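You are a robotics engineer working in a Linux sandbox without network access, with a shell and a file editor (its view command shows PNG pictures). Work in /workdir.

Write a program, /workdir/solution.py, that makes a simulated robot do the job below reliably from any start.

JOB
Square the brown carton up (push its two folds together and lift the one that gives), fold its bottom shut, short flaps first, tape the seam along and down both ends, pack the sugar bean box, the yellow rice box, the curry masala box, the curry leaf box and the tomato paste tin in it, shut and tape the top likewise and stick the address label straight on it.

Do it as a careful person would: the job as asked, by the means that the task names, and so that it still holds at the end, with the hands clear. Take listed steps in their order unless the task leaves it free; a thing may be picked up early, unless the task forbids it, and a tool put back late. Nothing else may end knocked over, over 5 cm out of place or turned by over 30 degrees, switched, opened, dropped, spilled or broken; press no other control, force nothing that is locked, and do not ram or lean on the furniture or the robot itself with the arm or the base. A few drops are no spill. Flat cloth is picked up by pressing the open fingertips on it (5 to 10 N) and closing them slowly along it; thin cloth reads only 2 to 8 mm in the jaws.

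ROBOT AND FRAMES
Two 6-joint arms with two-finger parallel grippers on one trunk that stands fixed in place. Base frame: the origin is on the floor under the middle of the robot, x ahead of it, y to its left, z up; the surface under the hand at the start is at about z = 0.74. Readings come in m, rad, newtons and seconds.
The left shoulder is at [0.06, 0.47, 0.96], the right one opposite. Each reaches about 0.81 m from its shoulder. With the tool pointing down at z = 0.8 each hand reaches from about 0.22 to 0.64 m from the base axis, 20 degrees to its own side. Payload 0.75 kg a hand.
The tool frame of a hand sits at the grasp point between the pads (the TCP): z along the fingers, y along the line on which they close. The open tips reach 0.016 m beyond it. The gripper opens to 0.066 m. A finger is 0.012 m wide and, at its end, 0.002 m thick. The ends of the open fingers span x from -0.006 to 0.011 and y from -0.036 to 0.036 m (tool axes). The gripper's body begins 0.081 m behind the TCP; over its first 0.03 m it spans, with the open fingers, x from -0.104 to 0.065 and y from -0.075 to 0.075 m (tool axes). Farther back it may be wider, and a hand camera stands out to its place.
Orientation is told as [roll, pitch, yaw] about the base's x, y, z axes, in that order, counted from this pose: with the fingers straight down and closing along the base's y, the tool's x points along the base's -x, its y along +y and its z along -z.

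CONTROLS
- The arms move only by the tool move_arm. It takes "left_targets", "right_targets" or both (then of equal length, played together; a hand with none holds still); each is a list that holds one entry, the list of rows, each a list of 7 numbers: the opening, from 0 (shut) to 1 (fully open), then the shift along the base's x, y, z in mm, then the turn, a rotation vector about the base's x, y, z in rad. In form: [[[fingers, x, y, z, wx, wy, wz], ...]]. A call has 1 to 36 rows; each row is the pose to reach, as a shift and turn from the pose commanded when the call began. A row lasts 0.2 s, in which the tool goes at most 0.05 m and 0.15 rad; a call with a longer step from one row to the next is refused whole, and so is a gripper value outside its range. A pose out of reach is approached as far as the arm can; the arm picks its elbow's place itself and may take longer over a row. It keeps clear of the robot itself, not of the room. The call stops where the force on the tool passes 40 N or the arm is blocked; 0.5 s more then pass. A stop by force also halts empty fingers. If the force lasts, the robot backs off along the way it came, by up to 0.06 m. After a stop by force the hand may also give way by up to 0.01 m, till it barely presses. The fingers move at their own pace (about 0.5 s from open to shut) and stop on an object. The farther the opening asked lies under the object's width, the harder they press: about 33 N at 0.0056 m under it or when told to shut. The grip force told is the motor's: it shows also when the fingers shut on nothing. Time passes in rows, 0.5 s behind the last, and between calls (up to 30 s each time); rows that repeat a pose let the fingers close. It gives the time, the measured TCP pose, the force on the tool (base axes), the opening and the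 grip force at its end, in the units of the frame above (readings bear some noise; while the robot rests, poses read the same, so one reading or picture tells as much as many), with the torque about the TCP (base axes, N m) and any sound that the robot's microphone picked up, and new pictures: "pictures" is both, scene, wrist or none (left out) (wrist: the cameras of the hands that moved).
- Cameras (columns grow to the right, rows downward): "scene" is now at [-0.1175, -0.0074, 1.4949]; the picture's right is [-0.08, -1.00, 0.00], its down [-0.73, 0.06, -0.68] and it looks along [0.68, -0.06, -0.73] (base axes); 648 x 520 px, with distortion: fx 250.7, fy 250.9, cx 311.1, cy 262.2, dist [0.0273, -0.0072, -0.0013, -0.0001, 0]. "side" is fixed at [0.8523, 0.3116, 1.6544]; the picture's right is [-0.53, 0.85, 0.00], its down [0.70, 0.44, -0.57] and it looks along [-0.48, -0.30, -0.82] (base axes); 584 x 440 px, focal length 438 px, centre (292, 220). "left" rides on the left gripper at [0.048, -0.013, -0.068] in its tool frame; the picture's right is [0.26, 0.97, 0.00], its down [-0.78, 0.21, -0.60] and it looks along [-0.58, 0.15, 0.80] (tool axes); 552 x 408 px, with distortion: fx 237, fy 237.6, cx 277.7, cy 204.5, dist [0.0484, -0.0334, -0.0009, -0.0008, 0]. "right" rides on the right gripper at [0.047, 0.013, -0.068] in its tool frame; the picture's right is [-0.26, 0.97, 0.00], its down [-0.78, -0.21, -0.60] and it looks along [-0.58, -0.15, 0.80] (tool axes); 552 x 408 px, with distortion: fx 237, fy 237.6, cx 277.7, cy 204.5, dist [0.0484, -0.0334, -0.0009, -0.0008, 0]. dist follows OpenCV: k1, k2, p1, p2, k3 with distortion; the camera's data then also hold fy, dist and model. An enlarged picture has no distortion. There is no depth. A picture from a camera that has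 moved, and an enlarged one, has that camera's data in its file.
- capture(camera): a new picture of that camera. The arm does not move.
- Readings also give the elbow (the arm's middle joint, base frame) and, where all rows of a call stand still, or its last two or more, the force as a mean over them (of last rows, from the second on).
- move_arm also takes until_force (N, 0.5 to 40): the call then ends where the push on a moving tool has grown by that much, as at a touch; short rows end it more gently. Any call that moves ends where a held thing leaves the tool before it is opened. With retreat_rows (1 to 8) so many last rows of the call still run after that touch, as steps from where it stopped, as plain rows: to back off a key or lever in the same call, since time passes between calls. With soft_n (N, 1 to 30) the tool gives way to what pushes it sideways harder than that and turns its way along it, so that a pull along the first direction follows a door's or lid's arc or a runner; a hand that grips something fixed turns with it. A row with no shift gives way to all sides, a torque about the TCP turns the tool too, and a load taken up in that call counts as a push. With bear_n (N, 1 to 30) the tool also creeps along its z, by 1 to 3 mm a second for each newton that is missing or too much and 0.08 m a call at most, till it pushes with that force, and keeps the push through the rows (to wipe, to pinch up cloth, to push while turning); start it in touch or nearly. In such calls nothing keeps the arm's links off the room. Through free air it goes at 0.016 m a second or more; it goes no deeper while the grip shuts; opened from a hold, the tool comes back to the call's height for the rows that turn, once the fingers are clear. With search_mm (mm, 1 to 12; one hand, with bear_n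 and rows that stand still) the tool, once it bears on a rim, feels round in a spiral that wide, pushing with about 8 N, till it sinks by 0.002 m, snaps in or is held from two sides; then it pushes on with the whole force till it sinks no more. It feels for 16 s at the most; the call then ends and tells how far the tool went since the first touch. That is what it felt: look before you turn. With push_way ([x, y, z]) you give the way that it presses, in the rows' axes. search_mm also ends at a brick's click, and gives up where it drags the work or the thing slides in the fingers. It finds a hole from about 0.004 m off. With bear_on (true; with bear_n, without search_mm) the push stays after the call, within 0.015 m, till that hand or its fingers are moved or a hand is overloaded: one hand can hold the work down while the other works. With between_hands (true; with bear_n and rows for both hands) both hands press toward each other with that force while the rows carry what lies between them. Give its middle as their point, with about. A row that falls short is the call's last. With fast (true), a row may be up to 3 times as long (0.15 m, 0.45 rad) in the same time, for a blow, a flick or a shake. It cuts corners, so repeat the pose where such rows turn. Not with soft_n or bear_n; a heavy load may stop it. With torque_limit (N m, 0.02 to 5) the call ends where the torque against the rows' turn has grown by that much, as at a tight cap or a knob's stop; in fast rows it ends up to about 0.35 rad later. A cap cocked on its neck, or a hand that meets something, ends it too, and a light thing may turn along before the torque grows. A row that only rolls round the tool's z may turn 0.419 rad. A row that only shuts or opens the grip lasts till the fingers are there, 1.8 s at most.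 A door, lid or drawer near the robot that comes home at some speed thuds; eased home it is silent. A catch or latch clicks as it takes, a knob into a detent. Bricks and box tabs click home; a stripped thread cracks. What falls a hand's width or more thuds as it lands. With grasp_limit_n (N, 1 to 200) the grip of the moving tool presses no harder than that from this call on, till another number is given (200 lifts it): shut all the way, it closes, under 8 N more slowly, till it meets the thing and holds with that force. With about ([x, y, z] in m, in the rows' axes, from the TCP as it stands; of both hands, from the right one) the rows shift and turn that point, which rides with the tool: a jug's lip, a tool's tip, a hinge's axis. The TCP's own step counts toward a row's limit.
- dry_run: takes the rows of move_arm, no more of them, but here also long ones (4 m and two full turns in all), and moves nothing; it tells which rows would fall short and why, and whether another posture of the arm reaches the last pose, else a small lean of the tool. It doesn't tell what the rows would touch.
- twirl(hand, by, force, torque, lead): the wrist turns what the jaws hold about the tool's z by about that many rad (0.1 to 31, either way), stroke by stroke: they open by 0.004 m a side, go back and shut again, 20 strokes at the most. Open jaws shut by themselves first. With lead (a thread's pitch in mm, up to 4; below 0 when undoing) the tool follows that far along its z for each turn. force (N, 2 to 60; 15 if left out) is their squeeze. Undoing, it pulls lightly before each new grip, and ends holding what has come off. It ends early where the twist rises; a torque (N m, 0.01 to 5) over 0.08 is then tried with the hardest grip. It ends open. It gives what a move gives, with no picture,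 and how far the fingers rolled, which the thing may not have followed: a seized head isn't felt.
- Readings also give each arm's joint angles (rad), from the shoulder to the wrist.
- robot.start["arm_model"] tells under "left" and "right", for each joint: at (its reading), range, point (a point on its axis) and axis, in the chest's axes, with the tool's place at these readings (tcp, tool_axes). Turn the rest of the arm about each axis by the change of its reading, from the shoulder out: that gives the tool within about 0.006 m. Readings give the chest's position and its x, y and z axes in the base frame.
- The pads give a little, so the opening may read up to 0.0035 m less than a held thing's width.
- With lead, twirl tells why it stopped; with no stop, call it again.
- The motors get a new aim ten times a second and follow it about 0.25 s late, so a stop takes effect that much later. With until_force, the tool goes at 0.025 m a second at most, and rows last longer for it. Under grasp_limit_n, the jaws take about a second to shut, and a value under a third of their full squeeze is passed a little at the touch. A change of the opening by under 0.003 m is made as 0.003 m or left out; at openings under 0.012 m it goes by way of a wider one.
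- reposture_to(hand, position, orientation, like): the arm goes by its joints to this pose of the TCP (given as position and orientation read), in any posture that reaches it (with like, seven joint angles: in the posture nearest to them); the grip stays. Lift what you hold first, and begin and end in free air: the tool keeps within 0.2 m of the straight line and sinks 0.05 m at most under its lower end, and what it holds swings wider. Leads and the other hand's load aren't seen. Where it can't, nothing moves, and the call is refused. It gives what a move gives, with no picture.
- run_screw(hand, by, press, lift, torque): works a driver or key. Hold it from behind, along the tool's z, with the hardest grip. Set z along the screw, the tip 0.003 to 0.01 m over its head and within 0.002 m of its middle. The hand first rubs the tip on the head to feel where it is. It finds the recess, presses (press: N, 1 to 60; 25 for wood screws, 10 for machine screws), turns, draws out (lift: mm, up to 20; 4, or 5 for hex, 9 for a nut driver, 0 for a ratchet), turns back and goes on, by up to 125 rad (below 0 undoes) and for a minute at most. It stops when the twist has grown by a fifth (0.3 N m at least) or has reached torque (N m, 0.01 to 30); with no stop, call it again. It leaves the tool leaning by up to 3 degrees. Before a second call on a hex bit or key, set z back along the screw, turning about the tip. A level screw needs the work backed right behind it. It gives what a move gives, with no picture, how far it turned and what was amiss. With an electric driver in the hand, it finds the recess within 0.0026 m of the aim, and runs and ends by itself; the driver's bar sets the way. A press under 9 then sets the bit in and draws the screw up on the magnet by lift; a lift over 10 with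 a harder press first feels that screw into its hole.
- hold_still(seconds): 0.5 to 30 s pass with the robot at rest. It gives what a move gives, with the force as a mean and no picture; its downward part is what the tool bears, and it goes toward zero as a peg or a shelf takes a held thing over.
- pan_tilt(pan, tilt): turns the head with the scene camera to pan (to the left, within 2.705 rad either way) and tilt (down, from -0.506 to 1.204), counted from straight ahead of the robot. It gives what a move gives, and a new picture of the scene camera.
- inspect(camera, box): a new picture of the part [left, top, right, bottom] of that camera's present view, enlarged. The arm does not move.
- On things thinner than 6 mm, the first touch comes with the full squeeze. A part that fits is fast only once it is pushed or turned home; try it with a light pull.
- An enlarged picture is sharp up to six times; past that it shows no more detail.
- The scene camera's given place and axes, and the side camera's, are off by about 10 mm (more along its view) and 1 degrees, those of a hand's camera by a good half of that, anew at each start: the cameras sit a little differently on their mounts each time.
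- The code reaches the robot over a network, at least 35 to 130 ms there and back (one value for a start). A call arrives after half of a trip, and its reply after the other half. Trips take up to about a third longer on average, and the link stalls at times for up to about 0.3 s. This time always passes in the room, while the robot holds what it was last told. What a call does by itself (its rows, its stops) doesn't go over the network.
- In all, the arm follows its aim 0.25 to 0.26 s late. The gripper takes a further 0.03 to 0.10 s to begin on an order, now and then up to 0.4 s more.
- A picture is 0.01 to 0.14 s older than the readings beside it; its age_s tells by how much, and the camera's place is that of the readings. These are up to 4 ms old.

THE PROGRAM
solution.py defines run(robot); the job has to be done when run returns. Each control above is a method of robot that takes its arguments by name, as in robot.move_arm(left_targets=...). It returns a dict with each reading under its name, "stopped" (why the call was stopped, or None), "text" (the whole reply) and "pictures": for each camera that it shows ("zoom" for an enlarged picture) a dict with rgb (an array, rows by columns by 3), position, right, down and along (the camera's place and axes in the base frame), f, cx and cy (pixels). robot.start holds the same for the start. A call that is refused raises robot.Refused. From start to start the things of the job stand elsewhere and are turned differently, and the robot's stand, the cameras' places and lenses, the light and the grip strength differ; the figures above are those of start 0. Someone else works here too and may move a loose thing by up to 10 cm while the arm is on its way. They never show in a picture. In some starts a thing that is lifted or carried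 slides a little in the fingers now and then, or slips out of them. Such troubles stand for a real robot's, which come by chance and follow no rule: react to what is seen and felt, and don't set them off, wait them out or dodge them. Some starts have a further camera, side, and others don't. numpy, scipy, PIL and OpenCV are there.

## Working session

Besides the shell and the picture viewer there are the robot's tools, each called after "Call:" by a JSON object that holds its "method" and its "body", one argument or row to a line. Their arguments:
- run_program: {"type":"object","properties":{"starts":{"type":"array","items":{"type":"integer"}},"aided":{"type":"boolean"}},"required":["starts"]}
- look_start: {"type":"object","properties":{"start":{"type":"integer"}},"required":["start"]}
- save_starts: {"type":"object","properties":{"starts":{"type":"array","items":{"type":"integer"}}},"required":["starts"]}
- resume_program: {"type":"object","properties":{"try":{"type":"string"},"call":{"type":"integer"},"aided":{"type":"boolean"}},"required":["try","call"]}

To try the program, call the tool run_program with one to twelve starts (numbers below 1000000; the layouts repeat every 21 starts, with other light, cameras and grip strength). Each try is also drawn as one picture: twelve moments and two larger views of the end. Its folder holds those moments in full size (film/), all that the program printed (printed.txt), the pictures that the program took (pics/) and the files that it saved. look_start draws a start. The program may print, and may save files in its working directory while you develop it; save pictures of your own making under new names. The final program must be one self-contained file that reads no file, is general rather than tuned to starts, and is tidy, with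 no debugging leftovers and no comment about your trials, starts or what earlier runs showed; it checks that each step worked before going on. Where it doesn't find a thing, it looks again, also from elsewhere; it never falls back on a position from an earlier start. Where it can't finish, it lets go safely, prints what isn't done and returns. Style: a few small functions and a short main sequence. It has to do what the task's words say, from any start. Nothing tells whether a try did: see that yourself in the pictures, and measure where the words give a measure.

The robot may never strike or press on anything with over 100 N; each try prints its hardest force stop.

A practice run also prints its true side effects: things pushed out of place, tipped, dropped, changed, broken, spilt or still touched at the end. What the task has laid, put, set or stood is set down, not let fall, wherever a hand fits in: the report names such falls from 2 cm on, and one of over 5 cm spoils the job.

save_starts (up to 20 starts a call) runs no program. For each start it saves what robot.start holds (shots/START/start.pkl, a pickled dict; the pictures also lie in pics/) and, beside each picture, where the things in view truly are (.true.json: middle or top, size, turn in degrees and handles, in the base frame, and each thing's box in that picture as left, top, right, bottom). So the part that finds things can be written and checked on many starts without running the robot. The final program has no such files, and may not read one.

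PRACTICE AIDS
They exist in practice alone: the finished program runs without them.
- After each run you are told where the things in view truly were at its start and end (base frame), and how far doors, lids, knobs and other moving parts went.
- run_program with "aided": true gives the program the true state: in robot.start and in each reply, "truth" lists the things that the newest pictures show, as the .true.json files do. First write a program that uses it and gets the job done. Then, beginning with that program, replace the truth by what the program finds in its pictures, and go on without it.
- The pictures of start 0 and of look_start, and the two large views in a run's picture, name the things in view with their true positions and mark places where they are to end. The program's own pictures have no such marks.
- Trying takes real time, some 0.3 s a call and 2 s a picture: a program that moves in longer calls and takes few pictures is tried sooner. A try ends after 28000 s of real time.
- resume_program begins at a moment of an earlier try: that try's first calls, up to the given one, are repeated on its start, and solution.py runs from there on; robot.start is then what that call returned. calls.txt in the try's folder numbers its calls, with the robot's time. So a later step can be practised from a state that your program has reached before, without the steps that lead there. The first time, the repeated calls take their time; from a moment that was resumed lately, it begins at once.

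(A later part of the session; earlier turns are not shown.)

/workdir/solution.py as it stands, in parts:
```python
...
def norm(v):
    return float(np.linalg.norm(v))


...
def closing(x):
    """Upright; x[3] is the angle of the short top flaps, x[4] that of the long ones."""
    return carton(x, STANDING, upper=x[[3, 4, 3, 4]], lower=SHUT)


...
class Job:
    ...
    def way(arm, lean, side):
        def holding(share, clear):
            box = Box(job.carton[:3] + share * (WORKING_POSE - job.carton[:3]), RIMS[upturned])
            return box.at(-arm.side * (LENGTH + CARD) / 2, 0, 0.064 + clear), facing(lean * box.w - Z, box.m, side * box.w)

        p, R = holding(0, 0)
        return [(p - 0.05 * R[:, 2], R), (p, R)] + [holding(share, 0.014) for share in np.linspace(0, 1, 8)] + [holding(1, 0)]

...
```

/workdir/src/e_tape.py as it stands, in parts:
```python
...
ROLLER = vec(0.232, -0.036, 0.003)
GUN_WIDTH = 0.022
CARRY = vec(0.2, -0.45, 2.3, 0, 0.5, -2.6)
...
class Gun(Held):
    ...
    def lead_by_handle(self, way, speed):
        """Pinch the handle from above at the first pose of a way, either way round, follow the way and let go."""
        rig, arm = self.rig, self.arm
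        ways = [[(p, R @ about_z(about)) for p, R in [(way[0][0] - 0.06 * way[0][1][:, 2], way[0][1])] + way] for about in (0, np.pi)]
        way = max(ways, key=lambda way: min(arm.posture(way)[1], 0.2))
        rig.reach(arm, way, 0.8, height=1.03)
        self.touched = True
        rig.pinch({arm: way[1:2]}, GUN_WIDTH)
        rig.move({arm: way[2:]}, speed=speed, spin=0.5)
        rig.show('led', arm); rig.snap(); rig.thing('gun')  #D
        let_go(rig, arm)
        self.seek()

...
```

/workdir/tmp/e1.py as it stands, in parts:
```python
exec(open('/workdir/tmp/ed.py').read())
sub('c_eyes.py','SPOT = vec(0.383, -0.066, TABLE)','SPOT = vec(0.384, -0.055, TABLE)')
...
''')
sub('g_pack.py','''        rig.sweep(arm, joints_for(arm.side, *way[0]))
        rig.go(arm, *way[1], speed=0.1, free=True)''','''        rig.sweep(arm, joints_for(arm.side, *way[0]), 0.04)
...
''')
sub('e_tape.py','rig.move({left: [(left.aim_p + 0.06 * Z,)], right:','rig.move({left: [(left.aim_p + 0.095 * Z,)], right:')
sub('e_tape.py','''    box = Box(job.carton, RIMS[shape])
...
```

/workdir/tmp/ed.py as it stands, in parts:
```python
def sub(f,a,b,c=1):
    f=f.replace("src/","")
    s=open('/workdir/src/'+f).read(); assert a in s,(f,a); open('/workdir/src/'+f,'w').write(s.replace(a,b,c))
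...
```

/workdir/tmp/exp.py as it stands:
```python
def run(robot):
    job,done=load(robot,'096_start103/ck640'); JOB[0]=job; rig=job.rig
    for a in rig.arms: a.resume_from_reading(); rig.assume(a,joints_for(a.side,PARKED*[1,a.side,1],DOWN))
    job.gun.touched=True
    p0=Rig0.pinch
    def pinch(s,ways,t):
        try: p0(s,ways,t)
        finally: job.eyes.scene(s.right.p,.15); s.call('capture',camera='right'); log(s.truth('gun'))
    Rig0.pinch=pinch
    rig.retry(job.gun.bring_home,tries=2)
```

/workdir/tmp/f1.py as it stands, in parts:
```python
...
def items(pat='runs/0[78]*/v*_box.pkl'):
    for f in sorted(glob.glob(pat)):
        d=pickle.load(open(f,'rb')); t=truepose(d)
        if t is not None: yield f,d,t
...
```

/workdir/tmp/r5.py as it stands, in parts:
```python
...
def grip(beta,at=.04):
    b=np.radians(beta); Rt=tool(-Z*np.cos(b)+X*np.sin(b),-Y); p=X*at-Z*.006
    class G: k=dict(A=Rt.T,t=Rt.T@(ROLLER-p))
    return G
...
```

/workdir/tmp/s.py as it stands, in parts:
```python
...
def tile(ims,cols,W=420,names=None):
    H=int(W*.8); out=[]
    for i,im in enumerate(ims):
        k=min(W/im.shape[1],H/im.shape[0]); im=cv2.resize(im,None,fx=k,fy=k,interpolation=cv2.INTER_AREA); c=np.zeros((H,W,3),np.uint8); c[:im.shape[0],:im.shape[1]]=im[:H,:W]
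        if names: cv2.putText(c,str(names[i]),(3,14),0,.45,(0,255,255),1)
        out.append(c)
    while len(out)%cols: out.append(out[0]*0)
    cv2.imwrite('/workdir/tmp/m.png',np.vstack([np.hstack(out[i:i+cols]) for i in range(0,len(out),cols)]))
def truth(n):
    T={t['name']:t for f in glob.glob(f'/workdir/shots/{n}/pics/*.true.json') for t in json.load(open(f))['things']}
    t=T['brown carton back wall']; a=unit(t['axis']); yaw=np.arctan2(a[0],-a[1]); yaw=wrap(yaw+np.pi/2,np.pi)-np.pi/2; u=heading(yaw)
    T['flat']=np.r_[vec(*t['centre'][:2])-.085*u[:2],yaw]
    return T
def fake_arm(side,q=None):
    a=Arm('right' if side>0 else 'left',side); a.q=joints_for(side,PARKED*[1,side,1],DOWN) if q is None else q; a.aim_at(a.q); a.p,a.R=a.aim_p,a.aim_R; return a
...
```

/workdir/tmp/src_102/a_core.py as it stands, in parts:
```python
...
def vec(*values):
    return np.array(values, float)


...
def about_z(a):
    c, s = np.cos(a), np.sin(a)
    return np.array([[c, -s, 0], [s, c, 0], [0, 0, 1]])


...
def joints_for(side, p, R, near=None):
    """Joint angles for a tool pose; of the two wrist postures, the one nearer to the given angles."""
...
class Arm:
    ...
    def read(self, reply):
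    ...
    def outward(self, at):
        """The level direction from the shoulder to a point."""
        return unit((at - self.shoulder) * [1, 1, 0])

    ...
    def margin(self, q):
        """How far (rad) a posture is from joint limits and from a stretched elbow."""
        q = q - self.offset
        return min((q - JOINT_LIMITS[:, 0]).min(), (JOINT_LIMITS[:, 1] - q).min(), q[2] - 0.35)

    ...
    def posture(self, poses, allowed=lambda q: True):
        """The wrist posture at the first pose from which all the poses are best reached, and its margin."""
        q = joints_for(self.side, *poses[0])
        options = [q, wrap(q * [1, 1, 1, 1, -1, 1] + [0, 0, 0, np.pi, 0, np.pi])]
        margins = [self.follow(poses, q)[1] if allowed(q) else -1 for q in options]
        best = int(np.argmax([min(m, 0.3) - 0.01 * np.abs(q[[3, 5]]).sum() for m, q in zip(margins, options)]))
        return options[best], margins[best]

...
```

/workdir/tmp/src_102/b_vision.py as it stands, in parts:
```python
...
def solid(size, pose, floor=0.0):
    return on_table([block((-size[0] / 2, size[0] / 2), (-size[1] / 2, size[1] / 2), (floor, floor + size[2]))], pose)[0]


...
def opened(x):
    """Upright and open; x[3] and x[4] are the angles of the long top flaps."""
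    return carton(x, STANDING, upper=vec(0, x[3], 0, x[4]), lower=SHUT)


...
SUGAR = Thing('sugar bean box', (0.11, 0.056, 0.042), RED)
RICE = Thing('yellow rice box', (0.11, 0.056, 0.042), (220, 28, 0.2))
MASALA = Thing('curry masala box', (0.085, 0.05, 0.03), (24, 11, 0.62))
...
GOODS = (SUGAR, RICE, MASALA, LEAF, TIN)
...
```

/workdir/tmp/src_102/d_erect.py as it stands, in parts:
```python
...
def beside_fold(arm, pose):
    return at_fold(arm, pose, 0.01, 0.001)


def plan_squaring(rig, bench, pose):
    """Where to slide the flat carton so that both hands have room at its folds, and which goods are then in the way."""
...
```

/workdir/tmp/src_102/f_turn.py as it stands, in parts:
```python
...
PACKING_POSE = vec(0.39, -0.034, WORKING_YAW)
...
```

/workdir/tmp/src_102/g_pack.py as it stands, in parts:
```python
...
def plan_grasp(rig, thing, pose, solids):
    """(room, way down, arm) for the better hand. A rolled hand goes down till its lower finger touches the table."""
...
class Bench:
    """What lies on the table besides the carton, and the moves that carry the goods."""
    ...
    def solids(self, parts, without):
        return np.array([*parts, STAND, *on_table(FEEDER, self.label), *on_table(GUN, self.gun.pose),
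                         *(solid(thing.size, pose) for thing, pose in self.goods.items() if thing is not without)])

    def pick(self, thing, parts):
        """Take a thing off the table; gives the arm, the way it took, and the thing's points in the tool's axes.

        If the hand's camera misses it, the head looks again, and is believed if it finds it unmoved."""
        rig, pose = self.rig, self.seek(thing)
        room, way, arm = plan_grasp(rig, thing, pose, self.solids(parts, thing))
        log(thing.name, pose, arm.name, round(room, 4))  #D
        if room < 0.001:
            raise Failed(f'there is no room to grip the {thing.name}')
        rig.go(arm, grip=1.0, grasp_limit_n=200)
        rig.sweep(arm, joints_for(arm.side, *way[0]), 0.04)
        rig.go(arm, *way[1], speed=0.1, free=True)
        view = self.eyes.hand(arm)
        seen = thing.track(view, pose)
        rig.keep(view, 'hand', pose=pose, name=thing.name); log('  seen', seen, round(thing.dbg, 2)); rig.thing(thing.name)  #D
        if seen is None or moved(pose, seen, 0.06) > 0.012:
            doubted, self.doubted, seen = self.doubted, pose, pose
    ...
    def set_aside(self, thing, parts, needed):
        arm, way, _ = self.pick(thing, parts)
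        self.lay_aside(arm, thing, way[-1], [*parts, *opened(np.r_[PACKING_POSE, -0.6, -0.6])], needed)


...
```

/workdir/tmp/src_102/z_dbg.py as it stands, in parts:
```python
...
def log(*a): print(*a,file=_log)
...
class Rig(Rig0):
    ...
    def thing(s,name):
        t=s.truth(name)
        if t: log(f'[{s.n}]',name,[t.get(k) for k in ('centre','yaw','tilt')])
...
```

Call:
{"method": "resume_program", "body": {
  "try": "095_start103",
  "call": 529,
  "aided": true
}}

```text
start 103: the program crashed; ended at 950 s after 31 calls; force stops 0; side effects: pk gun is still touched; picture: runs/105_start103/film.png
truly, at the start (base frame, m): brown carton middle [0.432, 0.092, 0.742], turned -94.0 degrees; sugar bean box middle [0.329, 0.267, 0.761], turned -9.0 degrees; brown carton inside top [0.387, 0.095, 0.828], turned -94.0 degrees; yellow rice box middle [0.358, 0.428, 0.761], turned -88.0 degrees; curry masala box middle [0.663, 0.2, 0.755], turned 85.0 degrees; curry leaf box middle [0.545, 0.343, 0.754], turned 129.0 degrees; tomato paste tin middle [0.309, -0.321, 0.759], turned -118.0 degrees; address label middle [0.646, 0.345, 0.815], turned -92.0 degrees; brown carton back bottom flap middle [0.326, -0.071, 0.752], turned to 0.0 degrees (shut 90.0, open 0.0); brown carton back wall middle [0.42, -0.077, 0.752], turned to 178.0 degrees (shut 90.0, open 0.0); brown carton front bottom flap middle [0.338, 0.098, 0.742], turned to 0.0 degrees (shut 90.0, open 0.0); brown carton left bottom flap middle [0.344, 0.133, 0.749], turned to 0.0 degrees (shut 90.0, open 0.0); brown carton left wall middle [0.434, 0.127, 0.749], turned to 2.0 degrees (shut 90.0, open 0.0); brown carton back top flap middle [0.514, -0.084, 0.752], turned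 to 0.0 degrees (shut 90.0, open 0.0); label feeder middle [0.672, 0.344, 0.777], turned -92.0 degrees; brown carton front top flap middle [0.525, 0.086, 0.742], turned to 0.0 degrees (shut 90.0, open 0.0)
truly, at the end (base frame, m): brown carton middle [0.355, -0.118, 0.792], turned 156.0 degrees; sugar bean box middle [0.316, -0.008, 0.768], turned -112.0 degrees; brown carton inside top [0.389, -0.038, 0.748], turned 156.0 degrees; yellow rice box middle [0.384, -0.04, 0.764], turned -114.0 degrees; curry masala box middle [0.316, -0.011, 0.804], turned 69.0 degrees; curry leaf box middle [0.395, 0.0, 0.799], turned -116.0 degrees; tomato paste tin middle [0.362, -0.079, 0.804], turned -51.0 degrees; address label middle [0.398, 0.002, 0.845], turned -114.0 degrees; red tape gun middle [0.659, -0.386, 0.769], turned 122.0 degrees; leaflet middle [0.804, -0.202, 0.873], turned -87.0 degrees; label feeder middle [0.672, 0.344, 0.777], turned -92.0 degrees
truly, parts that move: brown carton back bottom flap turns from 90 (shut) to 0 (open) degrees: 0 at the start, -1.4 to 90.3 on the way, 90 at the end; brown carton back wall turns from 90 (shut) to 0 (open) degrees: 178 at the start, 45 to 178 on the way, 92.2 at the end; brown carton front bottom flap turns from 90 (shut) to 0 (open) degrees: 0 at the start, -1.5 to 90.3 on the way, 90 at the end; brown carton left bottom flap turns from 90 (shut) to 0 (open) degrees: 0 at the start, -0.9 to 147.1 on the way, 89.7 at the end; brown carton left wall turns from 90 (shut) to 0 (open) degrees: 2 at the start, 2 to 135 on the way, 87.8 at the end; brown carton back top flap turns from 90 (shut) to 0 (open) degrees: 0 at the start, -63 to 90.3 on the way, 90.3 at the end; brown carton front top flap turns from 90 (shut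) to 0 (open) degrees: 0 at the start, -63.3 to 90.4 on the way, 90.2 at the end; brown carton left top flap turns from 90 (shut) to 0 (open) degrees: 0 at the start, 0 to 154 on the way, 93 at the end
Traceback (most recent call last):
  File "solution.py", line 2325, in run
    rig.retry(job.gun.bring_home,tries=2)
    ~~~~~~~~~^^^^^^^^^^^^^^^^^^^^^^^^^^^^
  File "solution.py", line 466, in retry
    raise Failed(trouble) from None
<run_path>.Failed: the fingers missed what they were to grip
```

```bash
cd /workdir; cut -c1-230 runs/105_start103/log.txt | head -12; python3 - <<'EOF'
import glob
exec(open('/workdir/tmp/s.py').read())
fs=[f for f in sorted(glob.glob('runs/105_start103/pics/*.png')) if 'scene' not in f][:4]
tile([cv2.imread(f) for f in fs],4,400,[f[-12:] for f in fs])
EOF
```

```text
gun lies [ 0.7297 -0.443   2.0952] 1 home [ 0.4304 -0.4337  0.6309]
[643] gun [[0.666, -0.384, 0.769], 120.0, 0]
[650] pinch r p[ 0.752 -0.48   0.775] dp[ 3 -2  6] dR[ 1.2 -0.9 -1.4] f[ 1 -1 13] w0.0376 q[-0.   1.   1.   0.   0.3 -2.1]
{'name': 'red tape gun', 'centre': [0.67, -0.384, 0.769], 'size': [0.307, 0.125, 0.058], 'yaw': 120.0, 'tilt': 0, 'foot_top_z': [0.74, 0.798], 'handles': [[0.732, -0.456, 0.769]]}
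[652] TROUBLE the fingers missed what they were to grip bring_home:1501 bring:1493 turn_over:1486 lead_by_handle:1467 pinch:2322 pinch:442
[652]  l p[0.331 0.42  1.049] dp[ 1  0 -1] dR[ 0.   0.3 -0. ] f[ 2 -2  1] w0.013 q[ 0.2 -0.3  1.9  0.   1.5  0.2]
[652]  r p[ 0.752 -0.48   0.775] dp[ 3 -2  6] dR[ 1.2 -0.9 -1.4] f[ 1 -1 13] w0.0376 q[-0.   1.   1.   0.   0.3 -2.1]
[653]   ([0.355, -0.118, 0.792], 156.0, 90)
[654] slack right 0.034
gun lies [ 0.727  -0.4454  2.0566] 1 home [ 0.4304 -0.4337  0.6309]
[661] gun [[0.666, -0.384, 0.769], 118.0, 0]
[668] pinch r p[ 0.747 -0.477  0.771] dp[1 4 2] dR[ 0.3 -0.5 -0.1] f[-1  0  7] w0.0358 q[-0.   1.   1.  -0.   0.3 -2.1]
```

View /workdir/tmp/m.png

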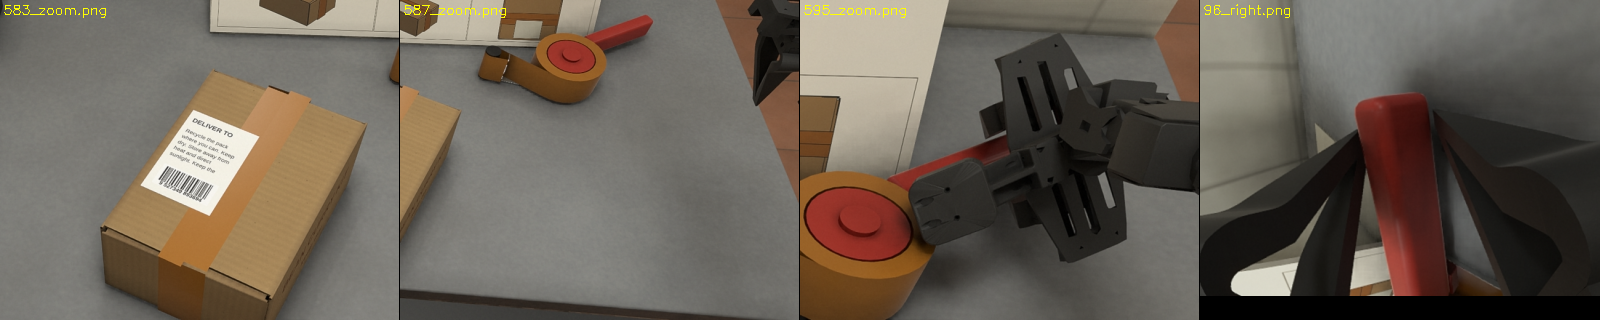

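```bash
cd /workdir; python3 - <<'EOF'
exec(open('tmp/ed.py').read())
sub('e_tape.py','''        rig.pinch({arm: way[1:2]}, GUN_WIDTH)
''','''        closing = way[1][1][:, 1]
        rig.pinch({arm: way[1:2]}, GUN_WIDTH * norm(closing[:2]) + GUN_DEPTH * abs(closing[2]))
''')
sub('e_tape.py','GUN_WIDTH = 0.022','GUN_WIDTH, GUN_DEPTH = 0.022, 0.029')
EOF
./x.sh tmp/exp.py; grep -n GUN_DEPTH solution.py
```

```text
1417:GUN_WIDTH, GUN_DEPTH = 0.022, 0.029
1468:        rig.pinch({arm: way[1:2]}, GUN_WIDTH * norm(closing[:2]) + GUN_DEPTH * abs(closing[2]))
```

Call:
{"method": "resume_program", "body": {
  "try": "095_start103",
  "call": 529,
  "aided": true
}}

```text
start 103: the program ran to its end; ended at 984 s after 46 calls; force stops 1, the hardest at 40 N; side effects: none; picture: runs/106_start103/film.png
truly, at the start (base frame, m): brown carton middle [0.432, 0.092, 0.742], turned -94.0 degrees; sugar bean box middle [0.329, 0.267, 0.761], turned -9.0 degrees; brown carton inside top [0.387, 0.095, 0.828], turned -94.0 degrees; yellow rice box middle [0.358, 0.428, 0.761], turned -88.0 degrees; curry masala box middle [0.663, 0.2, 0.755], turned 85.0 degrees; curry leaf box middle [0.545, 0.343, 0.754], turned 129.0 degrees; tomato paste tin middle [0.309, -0.321, 0.759], turned -118.0 degrees; address label middle [0.646, 0.345, 0.815], turned -92.0 degrees; brown carton back bottom flap middle [0.326, -0.071, 0.752], turned to 0.0 degrees (shut 90.0, open 0.0); brown carton back wall middle [0.42, -0.077, 0.752], turned to 178.0 degrees (shut 90.0, open 0.0); brown carton front bottom flap middle [0.338, 0.098, 0.742], turned to 0.0 degrees (shut 90.0, open 0.0); brown carton left bottom flap middle [0.344, 0.133, 0.749], turned to 0.0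 degrees (shut 90.0, open 0.0); brown carton left wall middle [0.434, 0.127, 0.749], turned to 2.0 degrees (shut 90.0, open 0.0); brown carton back top flap middle [0.514, -0.084, 0.752], turned to 0.0 degrees (shut 90.0, open 0.0); label feeder middle [0.672, 0.344, 0.777], turned -92.0 degrees; brown carton front top flap middle [0.525, 0.086, 0.742], turned to 0.0 degrees (shut 90.0, open 0.0)
truly, at the end (base frame, m): brown carton middle [0.355, -0.118, 0.792], turned 156.0 degrees; address label middle [0.398, 0.002, 0.845], turned -114.0 degrees; red tape gun middle [0.486, -0.374, 0.769], turned 36.0 degrees; brown carton front top flap middle [0.372, -0.078, 0.843], turned to 90.2 degrees (shut 90.0, open 0.0); brown carton left top flap middle [0.458, -0.07, 0.837], turned to 93.0 degrees (shut 90.0, open 0.0); label feeder middle [0.672, 0.344, 0.777], turned -92.0 degrees
truly, parts that move: brown carton back bottom flap turns from 90 (shut) to 0 (open) degrees: 0 at the start, 0 to 0 on the way, 0 at the end; brown carton back wall turns from 90 (shut) to 0 (open) degrees: 178 at the start, 178 to 178 on the way, 178 at the end; brown carton front bottom flap turns from 90 (shut) to 0 (open) degrees: 0 at the start, 0 to 0 on the way, 0 at the end; brown carton left bottom flap turns from 90 (shut) to 0 (open) degrees: 0 at the start, 0 to 0 on the way, 0 at the end; brown carton left wall turns from 90 (shut) to 0 (open) degrees: 2 at the start, 2 to 87.8 on the way, 87.8 at the end; brown carton back top flap turns from 90 (shut) to 0 (open) degrees: 0 at the start, 0 to 90.3 on the way, 90.3 at the end; brown carton front top flap turns from 90 (shut) to 0 (open) degrees: 0 at the start, 0 to 90.2 on the way, 90.2 at the end; brown carton left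 top flap turns from 90 (shut) to 0 (open) degrees: 93 at the start, 93 to 93 on the way, 93 at the end
```

```bash
cd /workdir; cut -c1-200 runs/106_start103/log.txt | grep -v "^{" | head -24; sed -n '/^def locate_flat/,/^def still_flat/p' src/*.py; grep -n "^SPOT\|^PACKING_POSE\|^PLACES\|^STAND" src/*.py; sed -n '/^def opened/,/^def /p;/^def carton/,/^def /p' src/b_vision.py; cat src/f_turn.py
```

```text
gun lies [ 0.7297 -0.443   2.0952] 1 home [ 0.4304 -0.4337  0.6309]
[643] gun [[0.666, -0.384, 0.769], 120.0, 0]
[650] pinch r p[ 0.752 -0.478  0.776] dp[ 2 -1  7] dR[ 0.8 -1.1 -0.6] f[ 5 -3 14] w0.0374 q[-0.   1.   1.   0.   0.3 -2.1]
[652] slack right 0.033
[656]  STOP stopped in row 29 (right hand): the force on the tool passed its limit at 40 N (the readings are from after the stop); the command
[656] TROUBLE stopped in row 29 (right hand): the force on the tool passed its limit at 40 N (the readings are from after th bring_home:1502 bring:1494 turn_over:1487 lead_by_handle:1469
[656]  l p[0.331 0.42  1.049] dp[ 1  0 -1] dR[-0.   0.2 -0. ] f[ 0 -1  1] w0.013 q[ 0.2 -0.3  1.9  0.   1.5  0.2]
[656]  r p[ 0.277 -0.542  0.776] dp[0 0 0] dR[0. 0. 0.] f[-1  0  7] w0.0216 q[-0.3  0.1  2.6  0.   0.4 -1. ]
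[657]   ([0.355, -0.118, 0.792], 156.0, 90)
gun lies [ 0.313  -0.5138  0.6648] 1 home [ 0.4304 -0.4337  0.6309]
[671] gun [[0.365, -0.452, 0.769], 38.0, 0]
[678] pinch r p[ 0.312 -0.514  0.769] dp[-1  0  0] dR[-0.1 -0.1 -0.6] f[4 0 0] w0.0216 q[-0.2  0.2  2.5 -0.   0.4 -0.8]
[681] led r p[ 0.431 -0.434  0.769] dp[ 0 -1  0] dR[ 0.2 -0.1 -0.2] f[-7 -1  5] w0.0216 q[ 0.1  0.5  2.   0.   0.7 -0.5]
[682] gun [[0.486, -0.374, 0.769], 36.0, 0]
gun lies [ 0.4305 -0.4326  0.6243] 1 home [ 0.4304 -0.4337  0.6309]
[686] gun [[0.486, -0.374, 0.769], 36.0, 0]
def locate_flat(eyes, guess=None, reaches=(0.05, 0.03, 0.015, 0.008, 0.004)):
    """The flat carton's pose, and the view that shows it."""
    guess = find_flat(eyes.scene(half=0.5)) if guess is None else guess
    view = eyes.scene(vec(*guess[:2], TABLE), 0.3)
    return fit([view], [card_mask(view)], flat, guess, vec(0.03, 0.03, 0.1), reaches)[0], view


def still_flat(eyes, pose):
src/b_vision.py:199:STAND = block((-0.3, 0.17), (-0.7, 0.7), (0.6, 0.83))
src/c_eyes.py:5:SPOT = vec(0.384, -0.055, TABLE)
src/c_eyes.py:6:PLACES = [vec(x, y, TABLE) for y in (0.36, 0.12, -0.36, -0.12) for x in (0.33, 0.56)]
src/f_turn.py:6:PACKING_POSE = vec(0.39, -0.034, WORKING_YAW)
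def carton(pose, stance, walls=np.pi / 2, upper=OPEN, lower=OPEN):
    """The carton's twelve panels; the flaps' angles go round from the end that its yaw points to."""
    a, b = LENGTH / 2 * X, WIDTH / 2 * heading(walls)
    corners = [a - b, a + b, b - a, -a - b, a - b]
    parts = []
    for k, (p, q) in enumerate(zip(corners, corners[1:])):
        along, half = unit(q - p), norm(q - p) / 2
        out = vec(along[1], -along[0], 0)
        parts.append((p + q) / 2 + block((-half, half), (0, CARD), (-WALL / 2, WALL / 2)) @ [along, out, Z])
        for up, angle in ((Z, upper[k]), (-Z, lower[k])):
            c, s = np.cos(angle), np.sin(angle)
            flap = block((0.003 - half, half - 0.003), (0, CARD), (0, FLAP)) @ [along, c * out + s * up, c * up - s * out]
            parts.append((p + q) / 2 + up * (0.0512 if k % 2 else 0.048) + flap)
    parts = np.array(parts) @ stance.T
    return on_table(parts - parts[..., 2].min() * Z, pose)


def flat(x):
def opened(x):
    """Upright and open; x[3] and x[4] are the angles of the long top flaps."""
    return carton(x, STANDING, upper=vec(0, x[3], 0, x[4]), lower=SHUT)


def closing(x):


# ---------------------------------------------------------------- turning over

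END_POSE = vec(0.405, -0.035, np.radians(170))
PACKING_POSE = vec(0.39, -0.034, WORKING_YAW)


def carry_by_walls(rig, pose, goal, tip=0):
    """Hold the upturned carton between the fingertips by its long walls, bring it to a pose and tip it by so many degrees."""
    box, press, slope = Box(pose, 0), 0.0, {}

    def holding(arm, share, clear, gap=0.0):
        t, (x, y, yaw) = np.radians(tip * share), box.pose + (goal - box.pose) * share
        Q = about_z(yaw - box.pose[2]) @ turn(t * box.w)
        middle = vec(x, y, TABLE + clear + 0.136 * np.cos(t) + 0.1235 * np.sin(t))
        touch = middle + Q @ (0.03 * box.m * tip / 90 + 0.015 * Z - arm.side * (WIDTH / 2 + CARD + gap - press) * box.w)
        return by_tip(touch, Q @ facing(arm.side * box.w - slope[arm] * Z, box.m))

    def carry(*steps, **options):
        """Move both hands; gives how hard they then squeeze."""
        rig.move({arm: [holding(arm, *step) for step in steps] for arm in rig.arms}, **options)
        log('squeeze', round(press, 4), [round(float(arm.lag(arm.side * box.w)), 4) for arm in rig.arms], rig.left.force, rig.right.force)  #D
        return np.mean([arm.lag(arm.side * box.w) for arm in rig.arms])

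    steps = [(share, 0.012) for share in np.linspace(0, 1, 10)] + [(1, 0)]
    for arm in rig.arms:
        for slope[arm] in (0, 0.35, 0.7):
            way = [holding(arm, *step) for step in [(0, 0.03, 0.03), (0, 0)] + steps]
            if arm.posture(way)[1] > 0.03:
                break
        rig.reach(arm, way, 1.0, height=1.02)
    carry((0, 0, 0.012), speed=0.05, free=True)
    rig.settle(*rig.arms)
    while (squeeze := carry((0, 0), speed=0.03)) < 0.008:
        press += min(0.0095 - squeeze, 0.006)
        if press > 0.025:
            raise Failed('the carton is not between the hands')
    for part in (steps[:4], steps[4:7], steps[7:]):
        press += np.clip(0.009 - carry(*part, speed=0.1, spin=0.5), -0.002, 0.003)
        rig.snap(); rig.ang()  #D
    carry((1, 0, press + 0.025), (1, 0.1, press + 0.04), speed=0.08)
    rig.park()


def see_at_work(job, shape, *angles):
    """Find the standing carton and give its flaps' angles; while it is empty, bring it back if it has left the working place."""
    found = job.see(shape, *angles)
    if shape is upturned and moved(job.carton[:3], WORKING_POSE, 0.12) > 0.03:
        carry_by_walls(job.rig, job.carton, WORKING_POSE)
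        return job.see(shape, found, near=WORKING_POSE)
    return found


def tip_on_end(job):
    """Roll the upturned carton onto its far end."""
    job.see(upturned, (90, 90))
    carry_by_walls(job.rig, job.carton, END_POSE, 90)
    job.see(on_end, near=END_POSE)


def set_upright(job):
    """Pinch the long top flaps of the carton that stands on end, roll it onto its bottom and bend those flaps outwards."""
    rig = job.rig
    job.see(on_end)
    box = Box(job.carton, 0)

    def holding(arm, degrees, clear, splay):
        t, (x, y, yaw) = np.radians(degrees), box.pose + (PACKING_POSE - box.pose) * degrees / 90
        Q, out = about_z(yaw - box.pose[2]) @ rot(box.w, degrees), rot(Z, arm.side * splay)
        middle = vec(x, y, TABLE + clear + 0.1235 * np.cos(t) + 0.055 * np.sin(t))
        hinge = 0.0512 * box.m - arm.side * (WIDTH + CARD) / 2 * box.w + 0.028 * Z
        return middle + Q @ (hinge + out @ (0.063 * box.m)), Q @ out @ facing(-box.m - 0.22 * Z, box.w)

    def carry(steps, speed=0.08):
        rig.move({arm: [holding(arm, *step) for step in steps] for arm in rig.arms}, speed=speed, spin=0.5)
        rig.snap(); rig.ang(); rig.show()  #D

    rolling = [(degrees, 0.01, min(8 + degrees / 3, 28)) for degrees in range(0, 91, 15)] + [(90, 0, 28)]
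    splaying = [(90, 0, splay) for splay in np.linspace(37, 65, 4)]
    for arm in rig.arms:
        p, R = holding(arm, 0, 0, 0)
        rig.reach(arm, [(p - 0.05 * R[:, 2], R), (p, R)] + [holding(arm, *step) for step in rolling + splaying], 0.6)
    rig.pinch({arm: [holding(arm, 0, 0, 0)] for arm in rig.arms}, CARD)
    with contextlib.suppress(Failed):
        carry(rolling, speed=0.1)
        carry(splaying)
        rig.call('hold_still', seconds=8)
        carry([(90, 0, 50), (90, 0, 35)])
    rig.move({arm: [(None, None, 0.5)] * 3 + [(arm.aim_p - 0.06 * arm.aim_R[:, 2],)] for arm in rig.arms}, speed=0.08)
    rig.park()
    job.see(opened, (-35, -35), (0, 0), near=PACKING_POSE)
```

```bash
cd /workdir; ls shots | tr '\n' ' '; cat > tmp/room1.py <<'EOF'
exec(open('/workdir/tmp/s.py').read())
import time,types
from multiprocessing import Pool
def bench_of(n):
    T=truth(n); rig=types.SimpleNamespace(arms=(fake_arm(-1),fake_arm(1))); rig.left,rig.right=rig.arms
    b=Bench(rig,None,types.SimpleNamespace()); g=[t for k,t in T.items() if 'gun' in k]
    if g:
        yaw=np.radians(g[0]['yaw']); b.gun.pose=np.r_[vec(*g[0]['centre'][:2])-about_z(yaw)[:2,:2]@vec(.089,.0185),yaw]
    else: b.gun.pose=vec(.4,-.4,.4)
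    l=T['address label']; f=T.get('label feeder'); 
    d=vec(*f['centre'][:2])-vec(*l['centre'][:2]) if f else vec(1,0); b.label=np.r_[l['centre'][:2],np.arctan2(d[1],d[0])]
    for t in GOODS:
        if t.name in T: b.goods[t]=np.r_[T[t.name]['centre'][:2],np.radians(T[t.name]['yaw'])]
    return rig,b,T
def job(n):
    rig,b,T=bench_of(n); out=[]; t0=time.time()
    goal,goods=plan_squaring(rig,b,T['flat']); t1=time.time()
    parts=opened(np.r_[PACKING_POSE,-.65,-.65])
    for t in GOODS:
        if t not in b.goods: out.append('?'); continue
        if t in goods: out.append('aside'); del b.goods[t]; continue
    for t in GOODS:
        if t in b.goods:
            out.append(f'{t.name.split()[-2]}{b.goods[t][:2].round(2)}:{1000*plan_grasp(rig,t,b.goods[t],b.solids(parts,t))[0]:.0f}'); del b.goods[t]
    return n,T['flat'],goal-T['flat'],out,round(t1-t0,1),round(time.time()-t1,1)
if __name__=='__main__':
    for r in Pool(8).map(job,range(21)): print(*r)
EOF
python3 tmp/room1.py; nproc
```

```text
0 1 10 11 12 13 14 15 16 17 18 19 2 3 4 5 6 7 8 9 2multiprocessing.pool.RemoteTraceback: 
"""
Traceback (most recent call last):
  File "/workdir/tmp/room1.py", line 16, in job
    rig,b,T=bench_of(n); out=[]; t0=time.time()
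            ~~~~~~~~^^^
  File "/workdir/tmp/room1.py", line 5, in bench_of
    T=truth(n); rig=types.SimpleNamespace(arms=(fake_arm(-1),fake_arm(1))); rig.left,rig.right=rig.arms
  File "<string>", line 26, in truth
KeyError: 'brown carton back wall'
"""

The above exception was the direct cause of the following exception:

Traceback (most recent call last):
  File "/workdir/tmp/room1.py", line 27, in <module>
    for r in Pool(8).map(job,range(21)): print(*r)
             ~~~~~~~~~~~^^^^^^^^^^^^^^^
KeyError: 'brown carton back wall'
```

```bash
cd /workdir; sed -i 's/Pool(8).map(job,range(21))/Pool(2).map(job,range(20))/' tmp/room1.py; python3 tmp/room1.py
```

```text
0 [ 0.364 -0.113 -1.411] [0. 0. 0.] ['aside', 'aside', 'rice[0.28 0.33]:10', 'leaf[0.45 0.2 ]:10', 'paste[ 0.25 -0.4 ]:10'] 1.7 1.7
1 [ 0.426  0.04  -1.571] [0. 0. 0.] ['aside', 'rice[0.43 0.46]:10', 'masala[0.52 0.3 ]:10', 'leaf[0.6 0.2]:10', 'paste[ 0.32 -0.24]:10'] 1.8 3.2
2 [ 0.375 -0.095 -1.411] [0. 0. 0.] ['bean[0.29 0.22]:10', 'rice[0.46 0.32]:10', 'masala[0.5  0.19]:10', 'leaf[0.29 0.38]:10', 'paste[ 0.29 -0.35]:10'] 1.7 2.7
3 [ 0.316 -0.025 -1.481] [ 0.02 -0.02  0.  ] ['bean[0.28 0.25]:10', 'rice[0.28 0.37]:10', 'masala[0.4  0.41]:10', 'leaf[0.45 0.26]:10', 'paste[ 0.26 -0.3 ]:10'] 1.7 2.9
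4 [ 0.368 -0.105 -1.224] [0. 0. 0.] ['bean[0.27 0.28]:10', 'rice[0.38 0.42]:10', 'masala[0.59 0.07]:10', 'leaf[0.43 0.28]:10', 'paste[ 0.27 -0.34]:10'] 1.9 2.6
5 [ 0.464  0.001 -1.42 ] [-0.04  -0.04  -0.175] ['bean[0.43 0.27]:10', 'rice[0.27 0.24]:10', 'masala[0.32 0.42]:10', 'leaf[0.44 0.43]:10', 'paste[ 0.24 -0.34]:10'] 1.7 2.8
6 [ 0.378 -0.138 -1.471] [ 0.     0.    -0.087] ['bean[0.46 0.33]:10', 'rice[0.3  0.21]:10', 'masala[0.44 0.18]:10', 'leaf[0.28 0.3 ]:10', 'paste[ 0.26 -0.39]:10'] 1.7 3.0
7 [ 0.346 -0.058 -1.752] [0.02  0.02  0.175] ['bean[0.28 0.28]:10', 'rice[0.4  0.44]:10', 'masala[0.58 0.08]:10', 'leaf[0.47 0.27]:10', 'paste[ 0.27 -0.31]:10'] 1.7 2.6
8 [ 0.404 -0.013 -1.389] [ 0.     0.    -0.087] ['bean[0.27 0.27]:10', 'rice[0.32 0.43]:10', 'masala[0.47 0.28]:10', 'leaf[0.5  0.39]:10', 'paste[ 0.27 -0.28]:10'] 1.6 2.7
9 [ 0.49  -0.067 -1.681] [-0.04   0.06  -0.087] ['aside', 'rice[0.31 0.38]:10', 'masala[0.44 0.35]:10', 'leaf[0.58 0.32]:10', 'paste[ 0.31 -0.28]:10'] 1.8 2.1
10 [ 0.323 -0.049 -1.731] [0.04  0.    0.175] ['bean[0.26 0.24]:10', 'rice[0.41 0.36]:10', 'masala[0.55 0.12]:10', 'leaf[0.42 0.26]:10', 'paste[ 0.27 -0.37]:10'] 1.7 3.1
11 [ 0.376 -0.01  -1.571] [0. 0. 0.] ['bean[0.26 0.3 ]:10', 'rice[0.34 0.42]:10', 'masala[0.46 0.36]:10', 'leaf[0.56 0.13]:10', 'paste[ 0.27 -0.28]:10'] 1.7 2.6
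12 [ 0.406 -0.057 -1.309] [-0.04   0.    -0.087] ['bean[0.33 0.24]:10', 'rice[0.54 0.29]:10', 'masala[0.58 0.14]:10', 'leaf[0.41 0.38]:10', 'paste[ 0.32 -0.33]:10'] 2.0 2.7
13 [ 0.379 -0.129 -1.591] [0. 0. 0.] ['bean[0.49 0.28]:10', 'rice[0.34 0.19]:10', 'masala[0.58 0.12]:10', 'leaf[ 0.6  -0.09]:8', 'paste[ 0.29 -0.44]:10'] 1.8 3.3
14 [ 0.424  0.023 -1.601] [0. 0. 0.] ['bean[0.35 0.32]:10', 'rice[0.36 0.45]:10', 'masala[0.63 0.12]:10', 'leaf[0.46 0.39]:10', 'paste[ 0.26 -0.26]:10'] 1.7 2.4
15 [ 0.51  -0.124 -1.45 ] [-0.04   0.04  -0.262] ['aside', 'bean[0.37 0.17]:1', 'rice[0.38 0.26]:10', 'leaf[0.51 0.33]:10', 'paste[ 0.35 -0.36]:10'] 1.9 3.3
16 [ 0.425 -0.013 -1.581] [ 0.   -0.04  0.  ] ['aside', 'bean[0.37 0.28]:10', 'rice[0.28 0.45]:10', 'masala[0.66 0.18]:9', 'leaf[0.51 0.32]:10'] 1.8 1.5
17 [ 0.342 -0.011 -1.591] [0.    0.02  0.087] ['bean[0.3  0.34]:10', 'rice[0.27 0.48]:10', 'masala[0.38 0.48]:10', 'leaf[0.43 0.36]:10', 'paste[ 0.23 -0.25]:10'] 1.7 2.8
18 [ 0.456 -0.016 -1.369] [-0.04   0.    -0.175] ['bean[0.27 0.26]:10', 'rice[0.43 0.41]:10', 'masala[0.43 0.28]:10', 'leaf[0.32 0.38]:10', 'paste[ 0.25 -0.31]:10'] 1.7 2.7
19 [ 0.426  0.008 -1.641] [0. 0. 0.] ['bean[0.33 0.27]:10', 'rice[0.36 0.43]:10', 'masala[0.66 0.2 ]:7', 'leaf[0.55 0.34]:10', 'paste[ 0.31 -0.32]:10'] 1.8 2.3
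```

```bash
cd /workdir; python3 - <<'EOF'
exec(open('tmp/ed.py').read())
sub('g_pack.py','''    def pick(self, thing, parts):
''','''    def plan(self, thing, parts):
        return plan_grasp(self.rig, thing, self.goods[thing], self.solids(parts, thing))

    def free_up(self, thing, parts):
        """Set aside the nearest neighbour of a thing that there is no room to grip."""
        distances = {other: norm((pose - self.goods[thing])[:2]) for other, pose in self.goods.items() if other is not thing}
        for other in sorted(distances, key=distances.get):
            if distances[other] < 0.16 and self.plan(other, parts)[0] > 0.004:
                return self.set_aside(other, parts, [solid((0.22, 0.22, 0.1), self.goods[thing])])

    def pick(self, thing, parts):
''')
sub('g_pack.py','''        room, way, arm = plan_grasp(rig, thing, pose, self.solids(parts, thing))
        log(thing.name, pose, arm.name, round(room, 4))  #D
        if room < 0.001:
''','''        room, way, arm = self.plan(thing, parts)
        if room < 0.003:
            self.free_up(thing, parts)
            room, way, arm = self.plan(thing, parts)
        log(thing.name, pose, arm.name, round(room, 4))  #D
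        if room < 0.001:
''')
EOF
cat > tmp/room2.py <<'EOF'
exec(open('/workdir/tmp/room1.py').read().split('def job')[0])
rig,b,T=bench_of(15); del b.goods[MASALA]
for dy in (0,.01):
  parts=opened(np.r_[PACKING_POSE+[0.005,dy,0],-.65,-.65]); print(b.plan(SUGAR,parts)[0],b.plan(RICE,parts)[0]); r=b.goods.pop(RICE); print(b.plan(SUGAR,parts)[0]); b.goods[RICE]=r
# squaring reach for all layouts, incl. approach
for n in range(20):
    rig,b,T=bench_of(n); goal,goods=plan_squaring(rig,b,T['flat']); out=[]
    for arm in rig.arms:
        p,R=beside_fold(arm,goal); way=[(p+r*Z+.008*arm.outward(p),R) for r in (.07,.011)]+[(p,R)]; q,m=arm.posture(way); out+=[p[:2].round(2),joints_for(arm.side,p,R,q).round(2),round(m,2)]
    print(n,*out)
EOF
python3 tmp/room2.py
```

```text
0.0013322652995403225 0.01
0.009076074074908002
-0.0010452475861315068 0.01
0.009503881260049642
0 [0.31 0.11] [0.91 0.55 1.95 0.33 0.42 2.35] 0.52 [ 0.38 -0.34] [0.22 0.45 2.15 0.52 0.58 1.18] 0.52
1 [0.41 0.27] [0.4  0.52 2.   0.5  0.56 1.55] 0.52 [ 0.41 -0.19] [0.58 0.6  1.84 0.43 0.59 1.8 ] 0.53
2 [0.32 0.13] [0.85 0.53 1.98 0.37 0.42 2.26] 0.52 [ 0.39 -0.33] [0.26 0.48 2.09 0.51 0.6  1.24] 0.52
3 [0.3  0.18] [0.79 0.43 2.19 0.55 0.34 1.95] 0.51 [ 0.34 -0.28] [0.46 0.41 2.25 0.62 0.46 1.38] 0.51
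4 [0.27 0.1 ] [1.02 0.51 2.03 0.17 0.33 2.78] 0.2 [ 0.43 -0.33] [0.23 0.57 1.91 0.42 0.75 1.13] 0.53
5 [0.41 0.19] [0.57 0.61 1.82 0.42 0.61 1.78] 0.53 [ 0.4  -0.27] [0.41 0.51 2.03 0.51 0.54 1.57] 0.52
6 [0.35 0.09] [0.83 0.65 1.72 0.34 0.58 2.15] 0.53 [ 0.36 -0.37] [0.15 0.39 2.28 0.6  0.5  1.17] 0.51
7 [0.35 0.19] [0.66 0.5  2.04 0.5  0.47 1.79] 0.52 [ 0.34 -0.27] [0.48 0.42 2.22 0.61 0.44 1.5 ] 0.51
8 [0.36 0.21] [0.6  0.49 2.07 0.51 0.45 1.82] 0.52 [ 0.41 -0.24] [0.45 0.55 1.94 0.47 0.6  1.55] 0.53
9 [0.48 0.22] [0.42 0.73 1.57 0.38 0.82 1.54] 0.49 [ 0.39 -0.23] [0.54 0.51 2.04 0.48 0.46 1.89] 0.52
10 [0.34 0.18] [0.7  0.5  2.05 0.49 0.46 1.85] 0.52 [ 0.35 -0.28] [0.44 0.42 2.23 0.62 0.45 1.44] 0.51
11 [0.36 0.22] [0.58 0.48 2.09 0.53 0.47 1.69] 0.52 [ 0.36 -0.24] [0.53 0.46 2.13 0.56 0.47 1.61] 0.52
12 [0.31 0.17] [0.81 0.46 2.13 0.46 0.35 2.14] 0.51 [ 0.39 -0.29] [0.37 0.49 2.07 0.51 0.59 1.34] 0.52
13 [0.36 0.1 ] [0.8  0.65 1.73 0.36 0.6  2.07] 0.53 [ 0.35 -0.36] [0.19 0.38 2.31 0.63 0.47 1.21] 0.5
14 [0.41 0.25] [0.43 0.55 1.95 0.48 0.59 1.58] 0.53 [ 0.4  -0.21] [0.56 0.56 1.92 0.45 0.55 1.78] 0.53
15 [0.48 0.15] [0.56 0.83 1.35 0.34 0.87 1.78] 0.39 [ 0.42 -0.31] [0.3  0.5  2.04 0.51 0.53 1.57] 0.52
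16 [0.41 0.18] [0.6  0.62 1.8  0.41 0.61 1.83] 0.53 [ 0.4  -0.28] [0.37 0.51 2.04 0.51 0.55 1.52] 0.52
17 [0.31 0.24] [0.63 0.39 2.3  0.67 0.34 1.65] 0.48 [ 0.34 -0.22] [0.6  0.46 2.14 0.56 0.46 1.61] 0.52
18 [0.39 0.21] [0.55 0.54 1.96 0.47 0.53 1.75] 0.52 [ 0.4  -0.25] [0.46 0.54 1.97 0.48 0.57 1.6 ] 0.52
19 [0.42 0.24] [0.45 0.58 1.87 0.45 0.63 1.59] 0.53 [ 0.39 -0.22] [0.54 0.53 1.98 0.48 0.52 1.78] 0.52
```

```bash
cd /workdir; cat > tmp/room2.py <<'EOF'
exec(open('/workdir/tmp/room1.py').read().split('def job')[0])
rig,b,T=bench_of(4); pose=T['flat']; arm=rig.left
print({t.name:v.round(2) for t,v in b.goods.items()},b.label,b.gun.pose)
for d in ([0,0,0],[-.01,0,0],[0,-.01,.03],[0,0,-.09],[0,0,-.17],[.02,.04,-.17]):
    for f in (on_sheet,beside_fold):
        p,R=f(arm,pose+d)
        for r in (0,.07):
            q=joints_for(-1,p+r*Z,R); print(d,f.__name__,r,q.round(2),round(arm.margin(q),2),end=' | ')
        print(round(arm.posture([(p+.07*Z,R),(p,R)])[1],2))
EOF
python3 tmp/room2.py; grep -E "^room|^slid|TROUBLE|down [lr]|28:" runs/092_start88/log.txt | head -24 | cut -c1-170
```

```text
{'sugar bean box': array([0.27, 0.28, 2.53]), 'yellow rice box': array([ 0.38,  0.42, -0.52]), 'curry masala box': array([0.59, 0.07, 1.22]), 'curry leaf box': array([ 0.43,  0.28, -2.32]), 'tomato paste tin': array([ 0.27, -0.34, -1.57])} [0.56  0.312 0.227] [ 0.4 -0.4  0.4]
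[0, 0, 0] on_sheet 0 [1.1  0.69 1.55 0.01 0.85 3.01] 0.04 | [0, 0, 0] on_sheet 0.07 [1.1  0.56 1.52 0.01 1.02 3.01] 0.04 | 0.04
[0, 0, 0] beside_fold 0 [1.02 0.51 2.03 0.17 0.33 2.78] 0.27 | [0, 0, 0] beside_fold 0.07 [1.02 0.33 2.01 0.11 0.53 2.85] 0.2 | 0.2
[-0.01, 0, 0] on_sheet 0 [1.12 0.68 1.57 0.01 0.84 3.03] 0.02 | [-0.01, 0, 0] on_sheet 0.07 [1.12 0.54 1.54 0.01 1.   3.03] 0.02 | 0.02
[-0.01, 0, 0] beside_fold 0 [1.04 0.5  2.05 0.16 0.32 2.82] 0.23 | [-0.01, 0, 0] beside_fold 0.07 [1.04 0.31 2.04 0.1  0.52 2.88] 0.17 | 0.17
[0, -0.01, 0.03] on_sheet 0 [1.12 0.71 1.5  0.   0.88 3.07] -0.02 | [0, -0.01, 0.03] on_sheet 0.07 [1.12 0.59 1.47 0.   1.04 3.07] -0.02 | -0.02
[0, -0.01, 0.03] beside_fold 0 [1.06 0.52 2.   0.11 0.34 2.91] 0.14 | [0, -0.01, 0.03] beside_fold 0.07 [1.06 0.35 1.98 0.07 0.54 2.95] 0.1 | 0.1
[0, 0, -0.09] on_sheet 0 [1.07 0.69 1.55 0.02 0.85 2.88] 0.17 | [0, 0, -0.09] on_sheet 0.07 [1.07 0.56 1.52 0.02 1.02 2.89] 0.16 | 0.16
[0, 0, -0.09] beside_fold 0 [0.95 0.52 2.01 0.28 0.36 2.53] 0.52 | [0, 0, -0.09] beside_fold 0.07 [0.95 0.34 1.99 0.19 0.55 2.64] 0.41 | 0.41
[0, 0, -0.17] on_sheet 0 [1.04 0.69 1.54 0.02 0.86 2.77] 0.28 | [0, 0, -0.17] on_sheet 0.07 [1.04 0.56 1.51 0.02 1.02 2.77] 0.28 | 0.28
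[0, 0, -0.17] beside_fold 0 [0.9  0.53 1.97 0.34 0.41 2.35] 0.69 | [0, 0, -0.17] beside_fold 0.07 [0.9  0.36 1.96 0.24 0.59 2.46] 0.59 | 0.54
[0.02, 0.04, -0.17] on_sheet 0 [0.95 0.63 1.66 0.03 0.8  2.68] 0.37 | [0.02, 0.04, -0.17] on_sheet 0.07 [0.95 0.5  1.63 0.03 0.97 2.68] 0.37 | 0.37
[0.02, 0.04, -0.17] beside_fold 0 [0.78 0.5  2.04 0.42 0.4  2.16] 0.72 | [0.02, 0.04, -0.17] beside_fold 0.07 [0.78 0.32 2.03 0.29 0.58 2.31] 0.74 | 0.53
room [ 0.3715 -0.1033 -1.2189] [0. 0. 0.] []
slid [-0.0001  0.     -0.0001]
[86] down l p[0.272 0.104 0.755] dp[-1 -2  1] dR[-0.1  0.  -0.3] f[ 0  2 18] w0.0 q[1.  0.5 2.  0.2 0.3 2.8]
[86] down r p[ 0.432 -0.323  0.756] dp[0 3 2] dR[ 0.2 -0.1 -0.1] f[3 3 8] w0.0 q[0.2 0.6 1.9 0.4 0.8 1.1]
[104] TROUBLE the fingers slid over the folds attempt:1210 push_folds:1160
room [ 0.3679 -0.0928 -1.253 ] [0. 0. 0.] []
slid [0.0001 0.     0.0006]
[139] down l p[0.277 0.117 0.755] dp[ 0 -2  1] dR[-0.4 -0.3 -0.3] f[ 0  1 16] w0.0 q[1.  0.5 2.1 0.2 0.3 2.6]
[139] down r p[ 0.421 -0.317  0.754] dp[0 1 0] dR[0.3 0.  0.1] f[ 3 -1 14] w0.0 q[0.3 0.6 1.9 0.4 0.7 1.2]
[149] 28: 0.0253 l p[0.279 0.115 0.755] dp[1 1 1] dR[-0.1 -0.1  0.2] f[-2  1  5] w0.0 q[1.  0.5 2.1 0.4 0.3 2.5]
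[149] 28: 0.0253 r p[ 0.408 -0.268  0.836] dp[0 0 1] dR[-0.2 -0.2 -0.3] f[ 0  1 -3] w0.0 q[0.4 0.4 1.9 0.4 0.9 1.4]
[151] TROUBLE the carton did not open attempt:1211 raise_fold:1191
room [ 0.3705 -0.0852 -1.2534] [0. 0. 0.] []
slid [-0.  0. -0.]
[186] down l p[0.279 0.124 0.755] dp[-1 -3  1] dR[-0.3 -0.3 -0.5] f[-2  0 18] w0.0 q[1.  0.5 2.1 0.3 0.3 2.6]
[186] down r p[ 0.423 -0.31   0.754] dp[0 0 1] dR[0.2 0.2 0.1] f[1 0 5] w0.0 q[0.3 0.6 1.9 0.4 0.7 1.2]
[196] 28: 0.0104 l p[0.28  0.127 0.755] dp[-2  5  1] dR[ 0.5  0.6 -0.3] f[-6 13 19] w0.0 q[0.9 0.5 2.1 0.4 0.3 2.5]
[196] 28: 0.0104 r p[ 0.417 -0.269  0.834] dp[ 6 -9  2] dR[-0.7 -0.8 -0.9] f[ 2 -8 -3] w0.0 q[0.4 0.4 1.9 0.3 0.9 1.4]
[355] down r p[ 0.373 -0.434  0.765] dp[1 1 2] dR[ 0.4 -0.5 -0.1] f[ 3 -2 -6] w0.0218 q[ 0.2  0.6  2.8 -3.   1.1 -0.2]
[427] down l p[0.273 0.277 0.776] dp[1 0 0] dR[0.  0.  0.4] f[-3  3  3] w0.0655 q[ 0.8  0.2  2.5 -0.1  0.3  0.3]
[449] down l p[0.377 0.427 0.775] dp[ 0  0 -1] dR[ 0.1  0.2 -0. ] f[-4  1  3] w0.0654 q[ 0.1  0.3  2.3  0.2  0.4 -0.6]
[477] down l p[0.588 0.092 0.767] dp[ 0  0 -1] dR[0.  0.1 0.2] f[-10   6   3] w0.0652 q[ 0.5  1.1  0.8  0.5  0.9 -1.7]
[488] TROUBLE there is no room to put the curry masala box in put_in:2011
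[497] down l p[0.504 0.196 0.768] dp[1 0 0] dR[-0.2 -0.3 -0.1] f[-6  4  2] w0.066 q[ 0.6  0.7  1.6 -0.3  0.6  0.6]
```

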